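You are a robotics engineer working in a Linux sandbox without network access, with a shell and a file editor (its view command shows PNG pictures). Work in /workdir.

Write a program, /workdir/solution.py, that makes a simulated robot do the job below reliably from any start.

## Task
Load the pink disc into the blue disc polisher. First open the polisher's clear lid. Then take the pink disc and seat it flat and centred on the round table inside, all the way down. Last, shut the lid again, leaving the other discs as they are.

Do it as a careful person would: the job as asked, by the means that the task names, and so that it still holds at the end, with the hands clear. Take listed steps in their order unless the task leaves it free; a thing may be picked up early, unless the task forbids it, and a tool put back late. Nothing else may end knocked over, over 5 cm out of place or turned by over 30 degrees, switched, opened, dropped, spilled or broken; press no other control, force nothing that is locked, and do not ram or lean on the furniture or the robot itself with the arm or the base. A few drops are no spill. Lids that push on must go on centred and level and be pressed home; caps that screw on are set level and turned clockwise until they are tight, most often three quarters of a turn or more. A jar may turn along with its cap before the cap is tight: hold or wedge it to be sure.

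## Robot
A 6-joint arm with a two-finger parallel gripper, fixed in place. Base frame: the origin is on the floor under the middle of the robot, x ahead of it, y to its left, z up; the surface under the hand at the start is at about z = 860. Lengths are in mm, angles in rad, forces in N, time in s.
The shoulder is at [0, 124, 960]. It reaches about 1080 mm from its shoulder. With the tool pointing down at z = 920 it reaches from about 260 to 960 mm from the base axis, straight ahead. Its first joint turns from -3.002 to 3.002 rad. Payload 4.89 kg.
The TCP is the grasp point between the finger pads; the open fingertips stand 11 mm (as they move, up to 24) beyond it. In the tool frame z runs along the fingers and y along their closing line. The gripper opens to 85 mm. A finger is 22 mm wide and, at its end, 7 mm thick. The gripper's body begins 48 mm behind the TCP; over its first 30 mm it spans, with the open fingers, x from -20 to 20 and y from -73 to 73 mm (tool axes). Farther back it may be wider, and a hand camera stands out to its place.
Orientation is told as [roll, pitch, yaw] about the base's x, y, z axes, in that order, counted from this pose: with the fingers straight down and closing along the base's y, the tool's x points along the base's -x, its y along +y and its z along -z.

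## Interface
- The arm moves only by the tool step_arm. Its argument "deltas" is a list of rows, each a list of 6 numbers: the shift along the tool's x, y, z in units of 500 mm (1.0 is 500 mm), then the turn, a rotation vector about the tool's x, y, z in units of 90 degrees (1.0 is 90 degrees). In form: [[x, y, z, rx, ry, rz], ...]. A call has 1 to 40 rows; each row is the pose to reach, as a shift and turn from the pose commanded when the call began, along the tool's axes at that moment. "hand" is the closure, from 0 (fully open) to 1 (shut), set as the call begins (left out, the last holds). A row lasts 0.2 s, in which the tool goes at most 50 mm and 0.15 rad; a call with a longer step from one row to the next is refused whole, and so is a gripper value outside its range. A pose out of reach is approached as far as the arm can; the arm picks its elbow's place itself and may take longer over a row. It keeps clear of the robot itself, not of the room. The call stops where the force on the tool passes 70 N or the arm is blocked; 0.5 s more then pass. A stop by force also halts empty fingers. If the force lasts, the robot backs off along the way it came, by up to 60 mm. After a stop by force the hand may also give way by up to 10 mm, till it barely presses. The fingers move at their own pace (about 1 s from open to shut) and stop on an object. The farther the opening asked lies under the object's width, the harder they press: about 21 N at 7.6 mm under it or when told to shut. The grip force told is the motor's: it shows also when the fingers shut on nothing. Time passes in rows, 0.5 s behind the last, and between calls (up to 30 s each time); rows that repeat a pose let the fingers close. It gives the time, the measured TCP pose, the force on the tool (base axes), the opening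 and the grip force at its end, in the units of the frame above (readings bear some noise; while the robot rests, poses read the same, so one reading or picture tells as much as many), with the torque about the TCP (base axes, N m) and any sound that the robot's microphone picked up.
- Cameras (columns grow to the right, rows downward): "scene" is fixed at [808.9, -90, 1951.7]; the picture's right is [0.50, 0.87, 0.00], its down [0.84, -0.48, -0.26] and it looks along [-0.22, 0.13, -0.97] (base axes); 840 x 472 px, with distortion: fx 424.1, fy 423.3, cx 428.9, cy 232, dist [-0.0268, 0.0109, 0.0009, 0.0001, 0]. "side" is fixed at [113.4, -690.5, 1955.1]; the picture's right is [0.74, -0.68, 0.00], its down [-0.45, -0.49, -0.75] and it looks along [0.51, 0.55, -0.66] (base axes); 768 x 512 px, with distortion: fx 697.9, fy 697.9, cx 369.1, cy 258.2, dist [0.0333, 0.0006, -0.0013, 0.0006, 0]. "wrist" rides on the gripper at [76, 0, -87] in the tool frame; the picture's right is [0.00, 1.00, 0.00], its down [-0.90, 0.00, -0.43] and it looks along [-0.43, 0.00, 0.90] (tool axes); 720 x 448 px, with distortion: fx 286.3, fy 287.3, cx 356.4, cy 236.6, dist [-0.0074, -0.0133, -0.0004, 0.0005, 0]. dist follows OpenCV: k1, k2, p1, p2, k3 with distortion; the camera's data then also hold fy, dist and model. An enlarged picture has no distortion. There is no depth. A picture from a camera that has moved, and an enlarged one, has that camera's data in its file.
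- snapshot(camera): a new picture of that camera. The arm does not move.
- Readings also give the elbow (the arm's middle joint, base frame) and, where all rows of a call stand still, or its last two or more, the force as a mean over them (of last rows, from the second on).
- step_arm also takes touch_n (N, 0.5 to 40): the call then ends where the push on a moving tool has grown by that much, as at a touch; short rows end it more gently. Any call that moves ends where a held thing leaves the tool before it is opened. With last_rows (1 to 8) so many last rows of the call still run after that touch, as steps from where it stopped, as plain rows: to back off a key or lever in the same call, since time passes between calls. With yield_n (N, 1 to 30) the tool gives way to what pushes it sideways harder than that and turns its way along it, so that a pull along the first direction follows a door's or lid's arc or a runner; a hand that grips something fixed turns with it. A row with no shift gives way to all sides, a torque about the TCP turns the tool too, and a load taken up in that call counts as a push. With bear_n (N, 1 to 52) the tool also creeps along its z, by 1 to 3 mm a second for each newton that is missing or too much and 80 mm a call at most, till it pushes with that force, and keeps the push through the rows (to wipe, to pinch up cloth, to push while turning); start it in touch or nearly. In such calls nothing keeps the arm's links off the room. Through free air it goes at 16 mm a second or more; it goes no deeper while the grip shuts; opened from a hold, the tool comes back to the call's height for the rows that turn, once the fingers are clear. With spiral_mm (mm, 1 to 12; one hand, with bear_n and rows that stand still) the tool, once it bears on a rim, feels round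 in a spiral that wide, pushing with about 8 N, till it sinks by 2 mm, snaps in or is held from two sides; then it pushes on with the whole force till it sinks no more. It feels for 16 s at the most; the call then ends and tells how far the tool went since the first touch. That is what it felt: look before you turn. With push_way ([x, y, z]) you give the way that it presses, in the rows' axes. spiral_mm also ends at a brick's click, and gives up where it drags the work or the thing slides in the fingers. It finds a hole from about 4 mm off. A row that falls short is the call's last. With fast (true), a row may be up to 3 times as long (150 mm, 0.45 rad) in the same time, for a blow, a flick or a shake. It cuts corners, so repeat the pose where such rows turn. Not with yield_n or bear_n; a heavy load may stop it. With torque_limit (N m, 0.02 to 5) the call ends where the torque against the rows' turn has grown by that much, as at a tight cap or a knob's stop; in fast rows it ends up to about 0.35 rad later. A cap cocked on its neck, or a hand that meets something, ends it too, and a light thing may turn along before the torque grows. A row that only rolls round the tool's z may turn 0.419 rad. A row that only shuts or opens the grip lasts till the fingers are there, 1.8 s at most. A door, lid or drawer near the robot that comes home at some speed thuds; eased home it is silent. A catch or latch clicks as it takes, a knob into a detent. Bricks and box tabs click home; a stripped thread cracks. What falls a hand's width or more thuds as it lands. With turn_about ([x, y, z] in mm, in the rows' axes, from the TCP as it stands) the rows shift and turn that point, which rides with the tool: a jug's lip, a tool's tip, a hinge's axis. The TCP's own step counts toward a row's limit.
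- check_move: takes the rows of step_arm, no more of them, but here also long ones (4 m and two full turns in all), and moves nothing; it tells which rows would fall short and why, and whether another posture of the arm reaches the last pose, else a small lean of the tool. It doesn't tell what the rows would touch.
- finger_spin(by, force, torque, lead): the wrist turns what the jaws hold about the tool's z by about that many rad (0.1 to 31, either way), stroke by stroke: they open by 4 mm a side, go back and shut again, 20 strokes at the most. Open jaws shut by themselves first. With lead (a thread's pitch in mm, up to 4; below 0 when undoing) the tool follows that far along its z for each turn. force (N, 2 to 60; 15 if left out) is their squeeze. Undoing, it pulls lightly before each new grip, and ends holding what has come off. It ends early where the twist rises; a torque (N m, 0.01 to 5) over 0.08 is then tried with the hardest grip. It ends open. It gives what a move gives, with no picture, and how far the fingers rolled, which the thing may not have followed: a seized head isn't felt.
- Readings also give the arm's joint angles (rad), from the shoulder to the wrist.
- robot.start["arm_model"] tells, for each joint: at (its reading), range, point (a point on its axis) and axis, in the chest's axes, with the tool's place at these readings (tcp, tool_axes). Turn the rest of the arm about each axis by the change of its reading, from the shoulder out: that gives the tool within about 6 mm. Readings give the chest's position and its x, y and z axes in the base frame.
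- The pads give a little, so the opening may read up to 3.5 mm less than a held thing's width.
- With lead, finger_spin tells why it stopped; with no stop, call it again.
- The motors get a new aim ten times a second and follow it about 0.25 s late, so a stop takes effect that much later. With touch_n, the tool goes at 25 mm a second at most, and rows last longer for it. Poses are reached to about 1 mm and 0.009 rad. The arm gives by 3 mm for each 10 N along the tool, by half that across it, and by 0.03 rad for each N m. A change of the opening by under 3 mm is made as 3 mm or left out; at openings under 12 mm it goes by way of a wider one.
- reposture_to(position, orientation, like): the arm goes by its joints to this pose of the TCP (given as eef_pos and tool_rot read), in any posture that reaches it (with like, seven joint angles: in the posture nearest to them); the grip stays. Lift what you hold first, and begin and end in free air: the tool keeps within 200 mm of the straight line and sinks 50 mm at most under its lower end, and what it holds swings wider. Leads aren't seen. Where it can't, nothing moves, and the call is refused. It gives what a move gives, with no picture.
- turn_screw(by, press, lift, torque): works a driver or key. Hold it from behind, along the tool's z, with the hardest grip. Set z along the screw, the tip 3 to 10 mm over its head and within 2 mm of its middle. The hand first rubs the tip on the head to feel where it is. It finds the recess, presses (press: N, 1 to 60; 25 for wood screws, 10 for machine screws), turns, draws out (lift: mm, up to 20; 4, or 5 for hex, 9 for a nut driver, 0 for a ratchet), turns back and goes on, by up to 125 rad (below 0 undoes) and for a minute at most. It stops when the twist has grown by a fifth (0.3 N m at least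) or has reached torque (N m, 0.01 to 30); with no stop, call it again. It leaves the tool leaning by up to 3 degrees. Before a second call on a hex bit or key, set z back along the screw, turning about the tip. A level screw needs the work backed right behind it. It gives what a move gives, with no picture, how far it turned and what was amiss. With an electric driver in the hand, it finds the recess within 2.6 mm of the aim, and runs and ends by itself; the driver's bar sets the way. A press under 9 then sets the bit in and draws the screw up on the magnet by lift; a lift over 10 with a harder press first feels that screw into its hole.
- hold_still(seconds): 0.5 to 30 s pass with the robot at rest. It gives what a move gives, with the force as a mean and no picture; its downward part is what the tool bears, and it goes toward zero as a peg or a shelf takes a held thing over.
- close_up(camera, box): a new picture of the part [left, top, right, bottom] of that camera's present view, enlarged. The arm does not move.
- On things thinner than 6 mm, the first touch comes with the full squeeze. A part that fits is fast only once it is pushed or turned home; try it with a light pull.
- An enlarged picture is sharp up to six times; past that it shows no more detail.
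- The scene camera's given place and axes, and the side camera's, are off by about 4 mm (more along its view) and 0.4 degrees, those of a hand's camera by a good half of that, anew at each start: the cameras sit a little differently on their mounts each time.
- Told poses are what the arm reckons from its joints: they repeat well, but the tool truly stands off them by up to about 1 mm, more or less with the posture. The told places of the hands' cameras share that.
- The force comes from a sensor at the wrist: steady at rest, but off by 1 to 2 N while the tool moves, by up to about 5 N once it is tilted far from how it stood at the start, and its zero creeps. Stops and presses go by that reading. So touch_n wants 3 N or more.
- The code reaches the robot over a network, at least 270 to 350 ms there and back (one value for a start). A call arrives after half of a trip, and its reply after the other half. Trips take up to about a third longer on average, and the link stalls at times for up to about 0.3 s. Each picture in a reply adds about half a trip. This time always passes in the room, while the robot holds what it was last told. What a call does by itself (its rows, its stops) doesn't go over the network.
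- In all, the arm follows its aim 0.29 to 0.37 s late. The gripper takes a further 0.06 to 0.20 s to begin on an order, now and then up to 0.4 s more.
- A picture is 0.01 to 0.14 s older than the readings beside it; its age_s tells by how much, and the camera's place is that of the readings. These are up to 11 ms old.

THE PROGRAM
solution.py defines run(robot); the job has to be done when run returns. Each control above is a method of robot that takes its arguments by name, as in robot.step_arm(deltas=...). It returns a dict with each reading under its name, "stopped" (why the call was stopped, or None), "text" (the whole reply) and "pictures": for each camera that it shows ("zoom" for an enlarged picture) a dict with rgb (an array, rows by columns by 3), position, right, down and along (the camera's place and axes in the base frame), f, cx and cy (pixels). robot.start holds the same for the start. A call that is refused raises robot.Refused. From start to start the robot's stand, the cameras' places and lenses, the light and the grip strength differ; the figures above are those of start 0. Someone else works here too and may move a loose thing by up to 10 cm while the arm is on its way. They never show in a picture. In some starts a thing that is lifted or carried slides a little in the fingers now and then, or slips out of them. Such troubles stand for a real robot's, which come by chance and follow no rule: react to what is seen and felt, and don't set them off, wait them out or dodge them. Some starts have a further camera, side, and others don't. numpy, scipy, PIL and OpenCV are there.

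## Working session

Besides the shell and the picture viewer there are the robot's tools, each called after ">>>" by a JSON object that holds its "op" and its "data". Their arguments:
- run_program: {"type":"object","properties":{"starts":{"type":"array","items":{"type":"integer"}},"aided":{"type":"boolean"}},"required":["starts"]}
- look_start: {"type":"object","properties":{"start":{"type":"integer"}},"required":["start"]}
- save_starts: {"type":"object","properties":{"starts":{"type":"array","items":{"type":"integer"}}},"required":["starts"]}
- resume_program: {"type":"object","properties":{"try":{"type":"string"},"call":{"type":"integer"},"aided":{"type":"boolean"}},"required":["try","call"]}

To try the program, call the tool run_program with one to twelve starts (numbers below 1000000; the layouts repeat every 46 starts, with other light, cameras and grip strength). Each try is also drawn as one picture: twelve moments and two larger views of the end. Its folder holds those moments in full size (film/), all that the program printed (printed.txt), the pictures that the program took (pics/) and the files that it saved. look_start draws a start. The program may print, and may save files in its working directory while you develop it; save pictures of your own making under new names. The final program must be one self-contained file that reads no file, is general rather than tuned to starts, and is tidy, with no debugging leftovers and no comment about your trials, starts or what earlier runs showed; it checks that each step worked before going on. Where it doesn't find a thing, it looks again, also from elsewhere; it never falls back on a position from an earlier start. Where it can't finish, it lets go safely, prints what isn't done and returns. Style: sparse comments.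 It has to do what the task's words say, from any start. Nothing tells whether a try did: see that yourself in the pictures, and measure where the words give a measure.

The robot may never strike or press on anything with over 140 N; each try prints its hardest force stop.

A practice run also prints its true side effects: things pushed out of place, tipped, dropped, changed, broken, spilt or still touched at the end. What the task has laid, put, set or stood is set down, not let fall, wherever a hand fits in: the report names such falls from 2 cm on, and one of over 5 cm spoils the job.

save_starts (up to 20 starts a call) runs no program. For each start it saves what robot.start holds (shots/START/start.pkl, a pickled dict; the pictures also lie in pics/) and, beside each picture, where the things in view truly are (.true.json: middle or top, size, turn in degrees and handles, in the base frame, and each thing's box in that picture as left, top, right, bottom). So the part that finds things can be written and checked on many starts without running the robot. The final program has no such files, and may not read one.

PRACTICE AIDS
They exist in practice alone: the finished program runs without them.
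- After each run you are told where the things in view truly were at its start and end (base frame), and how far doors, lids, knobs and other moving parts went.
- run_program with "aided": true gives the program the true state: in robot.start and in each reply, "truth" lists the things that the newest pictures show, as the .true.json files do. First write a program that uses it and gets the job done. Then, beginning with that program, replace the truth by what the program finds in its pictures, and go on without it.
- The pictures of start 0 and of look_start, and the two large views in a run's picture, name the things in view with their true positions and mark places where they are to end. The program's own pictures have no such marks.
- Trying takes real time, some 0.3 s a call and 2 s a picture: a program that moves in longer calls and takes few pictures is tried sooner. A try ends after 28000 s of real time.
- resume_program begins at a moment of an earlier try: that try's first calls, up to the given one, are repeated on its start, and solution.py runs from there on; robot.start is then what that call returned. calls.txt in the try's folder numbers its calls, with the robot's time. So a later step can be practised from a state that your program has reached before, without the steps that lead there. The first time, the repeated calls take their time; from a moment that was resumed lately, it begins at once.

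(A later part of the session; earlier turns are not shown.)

>>> {"op": "run_program", "data": {"starts": [30,31,32,33,34,35], "aided": true}}

```text
start 30: the program ran to its end; ended at 259 s after 127 calls; force stops 0; side effects: none; picture: runs/019_start30/film.png
truly, at the start (base frame, mm): disc polisher lid middle [782.0, 118.0, 940.0], turned to -0.0 degrees (shut 0.0, open 100.0); disc middle [868.0, -193.0, 926.0], turned -45.0 degrees; disc polisher well top [785.0, 120.0, 917.0], turned -45.0 degrees; disc copier copy key middle [485.0, 273.0, 1037.0], slid to -0.0 (shut 0.0, open 3.0); disc copier verify key middle [542.0, 216.0, 1037.0], slid to -0.0 (shut 0.0, open 3.0); disc copier upper tray middle [552.0, 283.0, 968.0], slid to 0.0 (shut 0.0, open 150.0); slide scanner scan key middle [306.0, 450.0, 974.0], slid to -0.0 (shut 0.0, open 3.0); disc copier middle [601.0, 332.0, 980.0], turned -45.0 degrees; slide scanner film switch middle [309.0, 383.0, 894.0], turned to -0.0 degrees (shut 0.0, open 40.0); slide scanner middle [346.0, 460.0, 915.0], turned -45.0 degrees; disc copier lower tray middle [552.0, 283.0, 898.0], slid to 0.0 (shut 0.0, open 150.0); photo slide middle [211.0, 395.0, 891.0], turned -45.0 degrees; photo slide middle [188.0, 372.0, 891.0], turned -45.0 degrees; photo slide middle [165.0, 349.0, 891.0], turned -45.0 degrees; reel recorder take-up reel middle [186.0, 643.0, 1130.0], turned to 0.0 degrees (shut 0.0, open 360.0); photo slide middle [143.0, 327.0, 891.0], turned -45.0 degrees
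truly, at the end (base frame, mm): disc polisher lid middle [782.0, 118.0, 940.0], turned to 0.0 degrees (shut 0.0, open 100.0); disc middle [784.0, 119.0, 918.0], turned 170.0 degrees; disc polisher well top [785.0, 120.0, 917.0], turned -45.0 degrees; disc polisher repair key middle [673.0, 79.0, 939.0], slid to -0.0 (shut 0.0, open 3.0); disc polisher clean key middle [744.0, 9.0, 939.0], slid to -0.0 (shut 0.0, open 3.0); disc copier verify key middle [542.0, 216.0, 1037.0], slid to -0.0 (shut 0.0, open 3.0); disc polisher middle [771.0, 106.0, 897.0], turned -45.0 degrees; disc copier copy key middle [485.0, 273.0, 1037.0], slid to -0.0 (shut 0.0, open 3.0); disc copier upper tray middle [552.0, 283.0, 968.0], slid to 0.0 (shut 0.0, open 150.0); disc middle [836.0, -225.0, 926.0], turned -45.0 degrees; disc middle [804.0, -256.0, 926.0], turned -45.0 degrees; disc copier middle [601.0, 332.0, 980.0], turned -45.0 degrees; disc copier lower tray middle [552.0, 283.0, 898.0], slid to 0.0 (shut 0.0, open 150.0); disc middle [900.0, -161.0, 926.0], turned -45.0 degrees; disc middle [931.0, -129.0, 926.0], turned -45.0 degrees; disc stand middle [870.0, -191.0, 880.0], turned -45.0 degrees
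truly, parts that move: disc polisher lid turns from 0 (shut) to 100 (open) degrees: -0 at the start, -0 to 97 on the way, 0 at the end; disc copier copy key slides from 0 (shut) to 3 (open) mm: -0 at the start, -0 to -0 on the way, -0 at the end; disc copier verify key slides from 0 (shut) to 3 (open) mm: -0 at the start, -0 to -0 on the way, -0 at the end; disc copier upper tray slides from 0 (shut) to 150 (open) mm: 0 at the start, 0 to 0 on the way, 0 at the end; slide scanner scan key slides from 0 (shut) to 3 (open) mm: -0 at the start, -0 to -0 on the way, -0 at the end; slide scanner film switch turns from 0 (shut) to 40 (open) degrees: -0 at the start, -0 to -0 on the way, -0 at the end; disc copier lower tray slides from 0 (shut) to 150 (open) mm: 0 at the start, 0 to 0 on the way, 0 at the end; reel recorder take-up reel turns from 0 (shut) to 360 (open) degrees: 0 at the start, 0 to 0 on the way, 0 at the end

start 31: the program ran to its end; ended at 104 s after 58 calls; force stops 0; side effects: none; picture: runs/019_start31/film.png
truly, at the start (base frame, mm): disc polisher lid middle [712.0, 118.0, 940.0], turned to -0.0 degrees (shut 0.0, open 100.0); disc middle [797.0, -193.0, 926.0], turned -45.0 degrees; disc polisher well top [714.0, 120.0, 917.0], turned -45.0 degrees; disc copier verify key middle [471.0, 216.0, 1037.0], slid to -0.0 (shut 0.0, open 3.0); disc polisher repair key middle [603.0, 79.0, 939.0], slid to -0.0 (shut 0.0, open 3.0); disc copier copy key middle [414.0, 273.0, 1037.0], slid to -0.0 (shut 0.0, open 3.0); disc polisher clean key middle [673.0, 9.0, 939.0], slid to -0.0 (shut 0.0, open 3.0); disc copier upper tray middle [481.0, 283.0, 968.0], slid to 0.0 (shut 0.0, open 150.0); disc polisher middle [700.0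, 106.0, 897.0], turned -45.0 degrees
truly, at the end (base frame, mm): disc polisher lid middle [779.0, 185.0, 1019.0], turned to 96.6 degrees (shut 0.0, open 100.0); disc middle [825.0, -176.0, 946.0], turned -50.0 degrees; disc polisher well top [714.0, 120.0, 917.0], turned -45.0 degrees; disc middle [834.0, -156.0, 926.0], turned -45.0 degrees; disc middle [861.0, -129.0, 926.0], turned -45.0 degrees; disc middle [765.0, -225.0, 926.0], turned -45.0 degrees; disc middle [734.0, -256.0, 926.0], turned -45.0 degrees; disc stand middle [799.0, -191.0, 880.0], turned -45.0 degrees; disc polisher clean key middle [673.0, 9.0, 939.0], slid to -0.0 (shut 0.0, open 3.0); disc polisher table middle [714.0, 120.0, 914.0], turned to -0.0 degrees (shut 0.0, open 360.0); disc polisher middle [700.0, 106.0, 897.0], turned -45.0 degrees; disc polisher repair key middle [603.0, 79.0, 939.0], slid to -0.0 (shut 0.0, open 3.0); disc polisher plug middle [914.0, 222.0, 955.0], turned -45.0 degrees; disc polisher cord middle [865.0, 202.0, 876.0]
truly, parts that move: disc polisher lid turns from 0 (shut) to 100 (open) degrees: -0 at the start, -0 to 97.3 on the way, 96.6 at the end; disc copier verify key slides from 0 (shut) to 3 (open) mm: -0 at the start, -0 to -0 on the way, -0 at the end; disc polisher repair key slides from 0 (shut) to 3 (open) mm: -0 at the start, -0 to -0 on the way, -0 at the end; disc copier copy key slides from 0 (shut) to 3 (open) mm: -0 at the start, -0 to -0 on the way, -0 at the end; disc polisher clean key slides from 0 (shut) to 3 (open) mm: -0 at the start, -0 to -0 on the way, -0 at the end; disc copier upper tray slides from 0 (shut) to 150 (open) mm: 0 at the start, 0 to 0 on the way, 0 at the end; disc copier lower tray slides from 0 (shut) to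 150 (open) mm: 0 at the start, 0 to 0 on the way, 0 at the end; disc polisher table turns from 0 (shut) to 360 (open) degrees: -0 at the start, -0 to -0 on the way, -0 at the end
Not done: seat the pink disc, shut the lid (the arm was stopped on its way).

start 32: the program ran to its end; ended at 151 s after 93 calls; force stops 0; side effects: disc was pushed out of place; picture: runs/019_start32/film.png
truly, at the start (base frame, mm): disc polisher lid middle [747.0, 153.0, 940.0], turned to -0.0 degrees (shut 0.0, open 100.0); disc middle [832.0, -157.0, 926.0], turned -45.0 degrees; disc polisher well top [750.0, 156.0, 917.0], turned -45.0 degrees; disc copier verify key middle [506.0, 252.0, 1037.0], slid to -0.0 (shut 0.0, open 3.0); disc copier copy key middle [450.0, 308.0, 1037.0], slid to -0.0 (shut 0.0, open 3.0); disc copier upper tray middle [516.0, 318.0, 968.0], slid to 0.0 (shut 0.0, open 150.0); disc polisher repair key middle [638.0, 115.0, 939.0], slid to -0.0 (shut 0.0, open 3.0); disc copier middle [566.0, 368.0, 980.0], turned -45.0 degrees; disc polisher clean key middle [709.0, 44.0, 939.0], slid to -0.0 (shut 0.0, open 3.0); disc copier lower tray middle [516.0, 318.0, 898.0], slid to 0.0 (shut 0.0, open 150.0)
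truly, at the end (base frame, mm): disc polisher lid middle [814.0, 220.0, 1019.0], turned to 96.2 degrees (shut 0.0, open 100.0); disc middle [834.0, -144.0, 926.0], turned -49.0 degrees; disc polisher well top [750.0, 156.0, 917.0], turned -45.0 degrees; disc middle [799.0, -184.0, 935.0], turned -44.0 degrees; disc middle [867.0, -125.0, 926.0], turned -48.0 degrees; disc middle [901.0, -95.0, 926.0], turned -48.0 degrees; disc middle [761.0, -209.0, 925.0], turned -49.0 degrees; disc polisher clean key middle [709.0, 44.0, 939.0], slid to -0.0 (shut 0.0, open 3.0); disc stand middle [836.0, -153.0, 880.0], turned -48.0 degrees; disc polisher repair key middle [638.0, 115.0, 939.0], slid to -0.0 (shut 0.0, open 3.0); disc polisher table middle [750.0, 156.0, 914.0], turned to 0.0 degrees (shut 0.0, open 360.0); disc polisher middle [735.0, 142.0, 897.0], turned -45.0 degrees; disc polisher plug middle [950.0, 257.0, 955.0], turned -45.0 degrees; disc polisher cord middle [900.0, 237.0, 876.0]
truly, parts that move: disc polisher lid turns from 0 (shut) to 100 (open) degrees: -0 at the start, -0 to 97.1 on the way, 96.2 at the end; disc copier verify key slides from 0 (shut) to 3 (open) mm: -0 at the start, -0 to -0 on the way, -0 at the end; disc copier copy key slides from 0 (shut) to 3 (open) mm: -0 at the start, -0 to -0 on the way, -0 at the end; disc copier upper tray slides from 0 (shut) to 150 (open) mm: 0 at the start, 0 to 0 on the way, 0 at the end; disc polisher repair key slides from 0 (shut) to 3 (open) mm: -0 at the start, -0 to -0 on the way, -0 at the end; disc polisher clean key slides from 0 (shut) to 3 (open) mm: -0 at the start, -0 to -0 on the way, -0 at the end; disc copier lower tray slides from 0 (shut) to 150 (open) mm: 0 at the start, 0 to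 0 on the way, 0 at the end; disc polisher table turns from 0 (shut) to 360 (open) degrees: 0 at the start, 0 to 0 on the way, 0 at the end
Not done: seat the pink disc, shut the lid (the arm was stopped on its way).

start 33: the program crashed; ended at 73 s after 37 calls; force stops 0; side effects: none; picture: runs/019_start33/film.png
truly, at the start (base frame, mm): disc polisher lid middle [782.0, 118.0, 940.0], turned to -0.0 degrees (shut 0.0, open 100.0); disc middle [868.0, -193.0, 926.0], turned -45.0 degrees; disc polisher well top [785.0, 120.0, 917.0], turned -45.0 degrees; disc middle [804.0, -256.0, 926.0], turned -45.0 degrees
truly, at the end (base frame, mm): disc polisher lid middle [849.0, 184.0, 1019.0], turned to 96.2 degrees (shut 0.0, open 100.0); disc middle [868.0, -193.0, 926.0], turned -45.0 degrees; disc polisher well top [785.0, 120.0, 917.0], turned -45.0 degrees; disc middle [900.0, -161.0, 926.0], turned -45.0 degrees; disc middle [836.0, -225.0, 926.0], turned -45.0 degrees; disc middle [931.0, -129.0, 926.0], turned -45.0 degrees; disc middle [804.0, -256.0, 926.0], turned -45.0 degrees; disc stand middle [870.0, -191.0, 880.0], turned -45.0 degrees; disc polisher clean key middle [744.0, 9.0, 939.0], slid to -0.0 (shut 0.0, open 3.0); disc polisher middle [771.0, 106.0, 897.0], turned -45.0 degrees; disc polisher table middle [785.0, 120.0, 914.0], turned to -0.0 degrees (shut 0.0, open 360.0); disc polisher repair key middle [673.0, 79.0, 939.0], slid to -0.0 (shut 0.0, open 3.0); transfer bench third top drawer middle [802.0, -118.0, 692.0], slid to 0.0 (shut 0.0, open 400.0); disc polisher plug middle [985.0, 222.0, 955.0], turned -45.0 degrees; disc polisher cord middle [936.0, 202.0, 876.0]
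truly, parts that move: disc polisher lid turns from 0 (shut) to 100 (open) degrees: -0 at the start, -0 to 96.8 on the way, 96.2 at the end; disc polisher repair key slides from 0 (shut) to 3 (open) mm: -0 at the start, -0 to -0 on the way, -0 at the end; disc copier verify key slides from 0 (shut) to 3 (open) mm: -0 at the start, -0 to -0 on the way, -0 at the end; disc polisher clean key slides from 0 (shut) to 3 (open) mm: -0 at the start, -0 to -0 on the way, -0 at the end; disc copier upper tray slides from 0 (shut) to 150 (open) mm: 0 at the start, 0 to 0 on the way, 0 at the end; disc copier copy key slides from 0 (shut) to 3 (open) mm: -0 at the start, -0 to -0 on the way, -0 at the end; disc copier lower tray slides from 0 (shut) to 150 (open) mm: 0 at the start, 0 to 0 on the way, 0 at the end; disc polisher table turns from 0 (shut) to 360 (open) degrees: -0 at the start, -0 to -0 on the way, -0 at the end
Traceback (most recent call last):
  File "solution.py", line 787, in run
    def run(robot): _run(_Proxy(robot))
                    ~~~~^^^^^^^^^^^^^^^
  File "solution.py", line 744, in run
    step()
    ~~~~^^
  File "solution.py", line 710, in load_disc
    if not any(self.take_disc() for _ in range(6)):
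           ~~~^^^^^^^^^^^^^^^^^^^^^^^^^^^^^^^^^^^^
  File "solution.py", line 710, in <genexpr>
    if not any(self.take_disc() for _ in range(6)):
               ~~~~~~~~~~~~~~^^
  File "solution.py", line 628, in take_disc
    return self.pull_disc(*found)
           ~~~~~~~~~~~~~~^^^^^^^^
  File "solution.py", line 795, in _dropping
    self.grip_disc(centre,normal,lean,DEEP_GRIP); pos,axes=self.grasp
                                                  ^^^^^^^^
TypeError: cannot unpack non-iterable NoneType object

start 34: the program ran to its end; ended at 234 s after 132 calls; force stops 0; side effects: disc was pushed out of place; picture: runs/019_start34/film.png
truly, at the start (base frame, mm): disc polisher lid middle [712.0, 118.0, 940.0], turned to -0.0 degrees (shut 0.0, open 100.0); disc middle [797.0, -193.0, 926.0], turned -45.0 degrees; disc polisher well top [714.0, 120.0, 917.0], turned -45.0 degrees; disc copier copy key middle [414.0, 273.0, 1037.0], slid to -0.0 (shut 0.0, open 3.0); disc copier verify key middle [471.0, 216.0, 1037.0], slid to -0.0 (shut 0.0, open 3.0); disc copier middle [530.0, 332.0, 980.0], turned -45.0 degrees; disc copier upper tray middle [481.0, 283.0, 968.0], slid to 0.0 (shut 0.0, open 150.0); disc copier lower tray middle [481.0, 283.0, 898.0], slid to 0.0 (shut 0.0, open 150.0); slide scanner scan key middle [235.0, 450.0, 974.0], slid to -0.0 (shut 0.0, open 3.0); slide scanner middle [276.0, 460.0, 915.0], turned -45.0 degrees; disc polisher repair key middle [603.0, 79.0, 939.0], slid to -0.0 (shut 0.0, open 3.0); disc copier plug middle [716.0, 419.0, 955.0], turned -45.0 degrees; slide scanner film switch middle [239.0, 383.0, 894.0], turned to -0.0 degrees (shut 0.0, open 40.0); slide scanner plug middle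 [525.0, 610.0, 955.0], turned -45.0 degrees; disc copier cord middle [682.0, 410.0, 879.0]; slide scanner cord middle [441.0, 562.0, 872.0]
truly, at the end (base frame, mm): disc polisher lid middle [779.0, 185.0, 1019.0], turned to 96.6 degrees (shut 0.0, open 100.0); disc middle [834.0, -164.0, 948.0], turned -62.0 degrees; disc polisher well top [714.0, 120.0, 917.0], turned -45.0 degrees; disc middle [851.0, -147.0, 925.0], turned -55.0 degrees; disc middle [783.0, -196.0, 922.0], turned -64.0 degrees; disc middle [886.0, -132.0, 926.0], turned -56.0 degrees; disc middle [733.0, -227.0, 925.0], turned -56.0 degrees; disc stand middle [815.0, -180.0, 880.0], turned -55.0 degrees; disc polisher clean key middle [673.0, 9.0, 939.0], slid to -0.0 (shut 0.0, open 3.0); disc polisher table middle [714.0, 120.0, 914.0], turned to -0.0 degrees (shut 0.0, open 360.0); disc polisher middle [700.0, 106.0, 897.0], turned -45.0 degrees; disc polisher repair key middle [603.0, 79.0, 939.0], slid to -0.0 (shut 0.0, open 3.0); disc polisher plug middle [914.0, 221.0, 955.0], turned -45.0 degrees; transfer bench third top drawer middle [732.0, -118.0, 692.0], slid to 0.0 (shut 0.0, open 400.0); disc polisher cord middle [865.0, 202.0, 876.0]
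truly, parts that move: disc polisher lid turns from 0 (shut) to 100 (open) degrees: -0 at the start, -0 to 97.2 on the way, 96.6 at the end; disc copier copy key slides from 0 (shut) to 3 (open) mm: -0 at the start, -0 to -0 on the way, -0 at the end; disc copier verify key slides from 0 (shut) to 3 (open) mm: -0 at the start, -0 to -0 on the way, -0 at the end; disc copier upper tray slides from 0 (shut) to 150 (open) mm: 0 at the start, 0 to 0 on the way, 0 at the end; disc copier lower tray slides from 0 (shut) to 150 (open) mm: 0 at the start, 0 to 0 on the way, 0 at the end; slide scanner scan key slides from 0 (shut) to 3 (open) mm: -0 at the start, -0 to -0 on the way, -0 at the end; disc polisher repair key slides from 0 (shut) to 3 (open) mm: -0 at the start, -0 to -0 on the way, -0 at the end; slide scanner film switch turns from 0 (shut) to 40 (open) degrees: -0 at the start, -0 to -0 on the way, -0 at the end
Not done: seat the pink disc, shut the lid (the arm was stopped on its way).

start 35: the program ran to its end; ended at 319 s after 147 calls; force stops 0; side effects: none; picture: runs/019_start35/film.png
truly, at the start (base frame, mm): disc polisher lid middle [747.0, 153.0, 940.0], turned to -0.0 degrees (shut 0.0, open 100.0); disc middle [832.0, -158.0, 926.0], turned -45.0 degrees; disc polisher well top [750.0, 156.0, 917.0], turned -45.0 degrees; disc copier copy key middle [450.0, 308.0, 1037.0], slid to -0.0 (shut 0.0, open 3.0); slide scanner scan key middle [271.0, 486.0, 974.0], slid to -0.0 (shut 0.0, open 3.0); disc copier verify key middle [506.0, 252.0, 1037.0], slid to -0.0 (shut 0.0, open 3.0); reel recorder take-up reel middle [151.0, 678.0, 1130.0], turned to 0.0 degrees (shut 0.0, open 360.0); slide scanner film switch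 middle [274.0, 418.0, 894.0], turned to -0.0 degrees (shut 0.0, open 40.0); photo slide middle [153.0, 407.0, 891.0], turned -45.0 degrees; photo slide middle [130.0, 385.0, 891.0], turned -45.0 degrees; photo slide middle [175.0, 430.0, 891.0], turned -45.0 degrees; photo slide middle [107.0, 362.0, 891.0], turned -45.0 degrees; slide scanner middle [311.0, 495.0, 915.0], turned -45.0 degrees; disc copier upper tray middle [516.0, 318.0, 968.0], slid to 0.0 (shut 0.0, open 150.0)
truly, at the end (base frame, mm): disc polisher lid middle [814.0, 220.0, 1019.0], turned to 96.9 degrees (shut 0.0, open 100.0); disc middle [749.0, 159.0, 918.0], turned 178.0 degrees; disc polisher well top [750.0, 156.0, 917.0], turned -45.0 degrees; disc polisher table middle [750.0, 156.0, 914.0], turned to -3.4 degrees (shut 0.0, open 360.0); disc polisher repair key middle [638.0, 115.0, 939.0], slid to -0.0 (shut 0.0, open 3.0); disc polisher clean key middle [709.0, 44.0, 939.0], slid to -0.0 (shut 0.0, open 3.0); disc polisher middle [735.0, 141.0, 897.0], turned -45.0 degrees; disc copier verify key middle [506.0, 252.0, 1037.0], slid to -0.0 (shut 0.0, open 3.0); disc polisher plug middle [950.0, 257.0, 955.0], turned -45.0 degrees; disc polisher cord middle [900.0, 237.0, 876.0]; disc copier middle [566.0, 368.0, 980.0], turned -45.0 degrees; disc copier upper tray middle [516.0, 318.0, 968.0], slid to 0.0 (shut 0.0, open 150.0); disc copier plug middle [752.0, 455.0, 955.0], turned -45.0 degrees; disc copier copy key middle [450.0, 308.0, 1037.0], slid to -0.0 (shut 0.0, open 3.0); disc middle [896.0, -94.0, 926.0], turned -45.0 degrees; disc middle [864.0, -126.0, 926.0], turned -45.0 degrees
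truly, parts that move: disc polisher lid turns from 0 (shut) to 100 (open) degrees: -0 at the start, -0 to 97.1 on the way, 96.9 at the end; disc copier copy key slides from 0 (shut) to 3 (open) mm: -0 at the start, -0 to -0 on the way, -0 at the end; slide scanner scan key slides from 0 (shut) to 3 (open) mm: -0 at the start, -0 to -0 on the way, -0 at the end; disc copier verify key slides from 0 (shut) to 3 (open) mm: -0 at the start, -0 to -0 on the way, -0 at the end; reel recorder take-up reel turns from 0 (shut) to 360 (open) degrees: 0 at the start, 0 to 0 on the way, 0 at the end; slide scanner film switch turns from 0 (shut) to 40 (open) degrees: -0 at the start, -0 to -0 on the way, -0 at the end; disc copier upper tray slides from 0 (shut) to 150 (open) mm: 0 at the start, 0 to 0 on the way, 0 at the end; disc polisher repair key slides from 0 (shut) to 3 (open) mm: -0 at the start, -0 to -0 on the way, -0 at the end
Not done: seat the pink disc, shut the lid (the pink disc lies off the table's middle).
```

```bash
cd /workdir/runs; for d in 019*; do echo == $d; grep -E "DROP|search_disc truth|Trouble|stand_disc_up N|>> pull|>> disc_offset" $d/log.txt | cut -c1-90; done
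```

```text
== 019_start30
27 search_disc truth [([868.0, -193.0, 926.0], 93, -45.0)] [96.3]
DROP 67.71004211758125 2.21679936567949
42 search_disc truth [([862.0, -188.0, 925.0], 95, -46.0)] [96.3]
   >> pull_disc False 
56 search_disc truth [([865.0, -186.0, 926.0], 90, -45.0)] [96.3]
   !! Trouble the pink disc could not be drawn out
77 search_disc truth [([867.0, -188.0, 926.0], 90, -45.0)] [96.3]
   >> pull_disc True 
   >> disc_offset [-0.5 -2.1  0. ] 
   >> disc_offset [-0.4  3.5  0. ] 
   >> disc_offset [-1.2 -0.9  0. ] 
== 019_start31
31 search_disc truth [([797.0, -193.0, 926.0], 93, -45.0)] [96.6]
DROP 74.58598730029671 -2.1391738895953107
45 search_disc truth [([825.0, -176.0, 946.0], 59, -50.0)] [96.6]
   !! Trouble the arm was stopped on its way
   !! Trouble the arm was stopped on its way
   !! Trouble the arm was stopped on its way
== 019_start32
27 search_disc truth [([832.0, -157.0, 926.0], 93, -45.0)] [96.2]
DROP 77.51823664871036 -3.155055353590341
41 search_disc truth [([817.0, -179.0, 946.0], 120, -43.0)] [96.2]
44 search_disc truth [([817.0, -179.0, 946.0], 120, -43.0)] [96.2]
   >> stand_disc_up None 
60 search_disc truth [([834.0, -144.0, 926.0], 85, -49.0)] [96.2]
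   !! Trouble the arm was stopped on its way
   !! Trouble the arm was stopped on its way
   !! Trouble the arm was stopped on its way
== 019_start33
27 search_disc truth [([868.0, -193.0, 926.0], 93, -45.0)] [96.2]
== 019_start34
31 search_disc truth [([797.0, -193.0, 926.0], 93, -45.0)] [96.6]
DROP 72.47302483007388 3.1108677701623453
45 search_disc truth [([784.0, -216.0, 946.0], 121, -41.0)] [96.6]
48 search_disc truth [([784.0, -216.0, 946.0], 121, -41.0)] [96.6]
   >> stand_disc_up None 
62 search_disc truth [([790.0, -212.0, 946.0], 120, -45.0)] [96.6]
65 search_disc truth [([790.0, -212.0, 946.0], 120, -45.0)] [96.6]
   >> stand_disc_up None 
79 search_disc truth [([792.0, -208.0, 946.0], 120, -46.0)] [96.6]
   >> stand_disc_up None 
93 search_disc truth [([797.0, -204.0, 947.0], 119, -49.0)] [96.6]
   >> stand_disc_up None 
108 search_disc truth [([834.0, -164.0, 948.0], 54, -62.0)] [96.6]
117 search_disc truth [([834.0, -164.0, 948.0], 54, -62.0)] [96.6]
   !! Trouble the arm was stopped on its way
   !! Trouble the arm was stopped on its way
   !! Trouble the arm was stopped on its way
== 019_start35
27 search_disc truth [([832.0, -158.0, 926.0], 93, -45.0)] [96.4]
DROP 63.42636208783294 2.8350165028881102
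41 search_disc truth [([837.0, -153.0, 926.0], 85, -45.0)] [96.4]
   >> pull_disc True 
   >> disc_offset [-3.  -2.2  0. ] 
   >> disc_offset [ 5.1 -1.7  0. ] 
   >> disc_offset [ 5.2 -1.8  0. ] 
   >> disc_offset [ 5.2 -1.7  0. ] 
   >> disc_offset [ 3.  -2.3  0. ] 
   !! Trouble the pink disc lies off the table's middle
   >> disc_offset [ 2.9 -1.8  0. ] 
   >> disc_offset [ 3.  -1.9  0. ] 
   >> disc_offset [ 1.9 -2.   0. ] 
   >> disc_offset [ 1.9 -2.2  0. ] 
   >> disc_offset [2.4 5.3 0. ] 
   !! Trouble the pink disc lies off the table's middle
   >> disc_offset [2.4 5.5 0. ] 
   >> disc_offset [ 3.2 -4.2  0. ] 
   >> disc_offset [1.9 5.6 0. ] 
   >> disc_offset [ 1.2 -2.7  0. ] 
   >> disc_offset [0.3 5.6 0. ] 
   !! Trouble the pink disc lies off the table's middle
```

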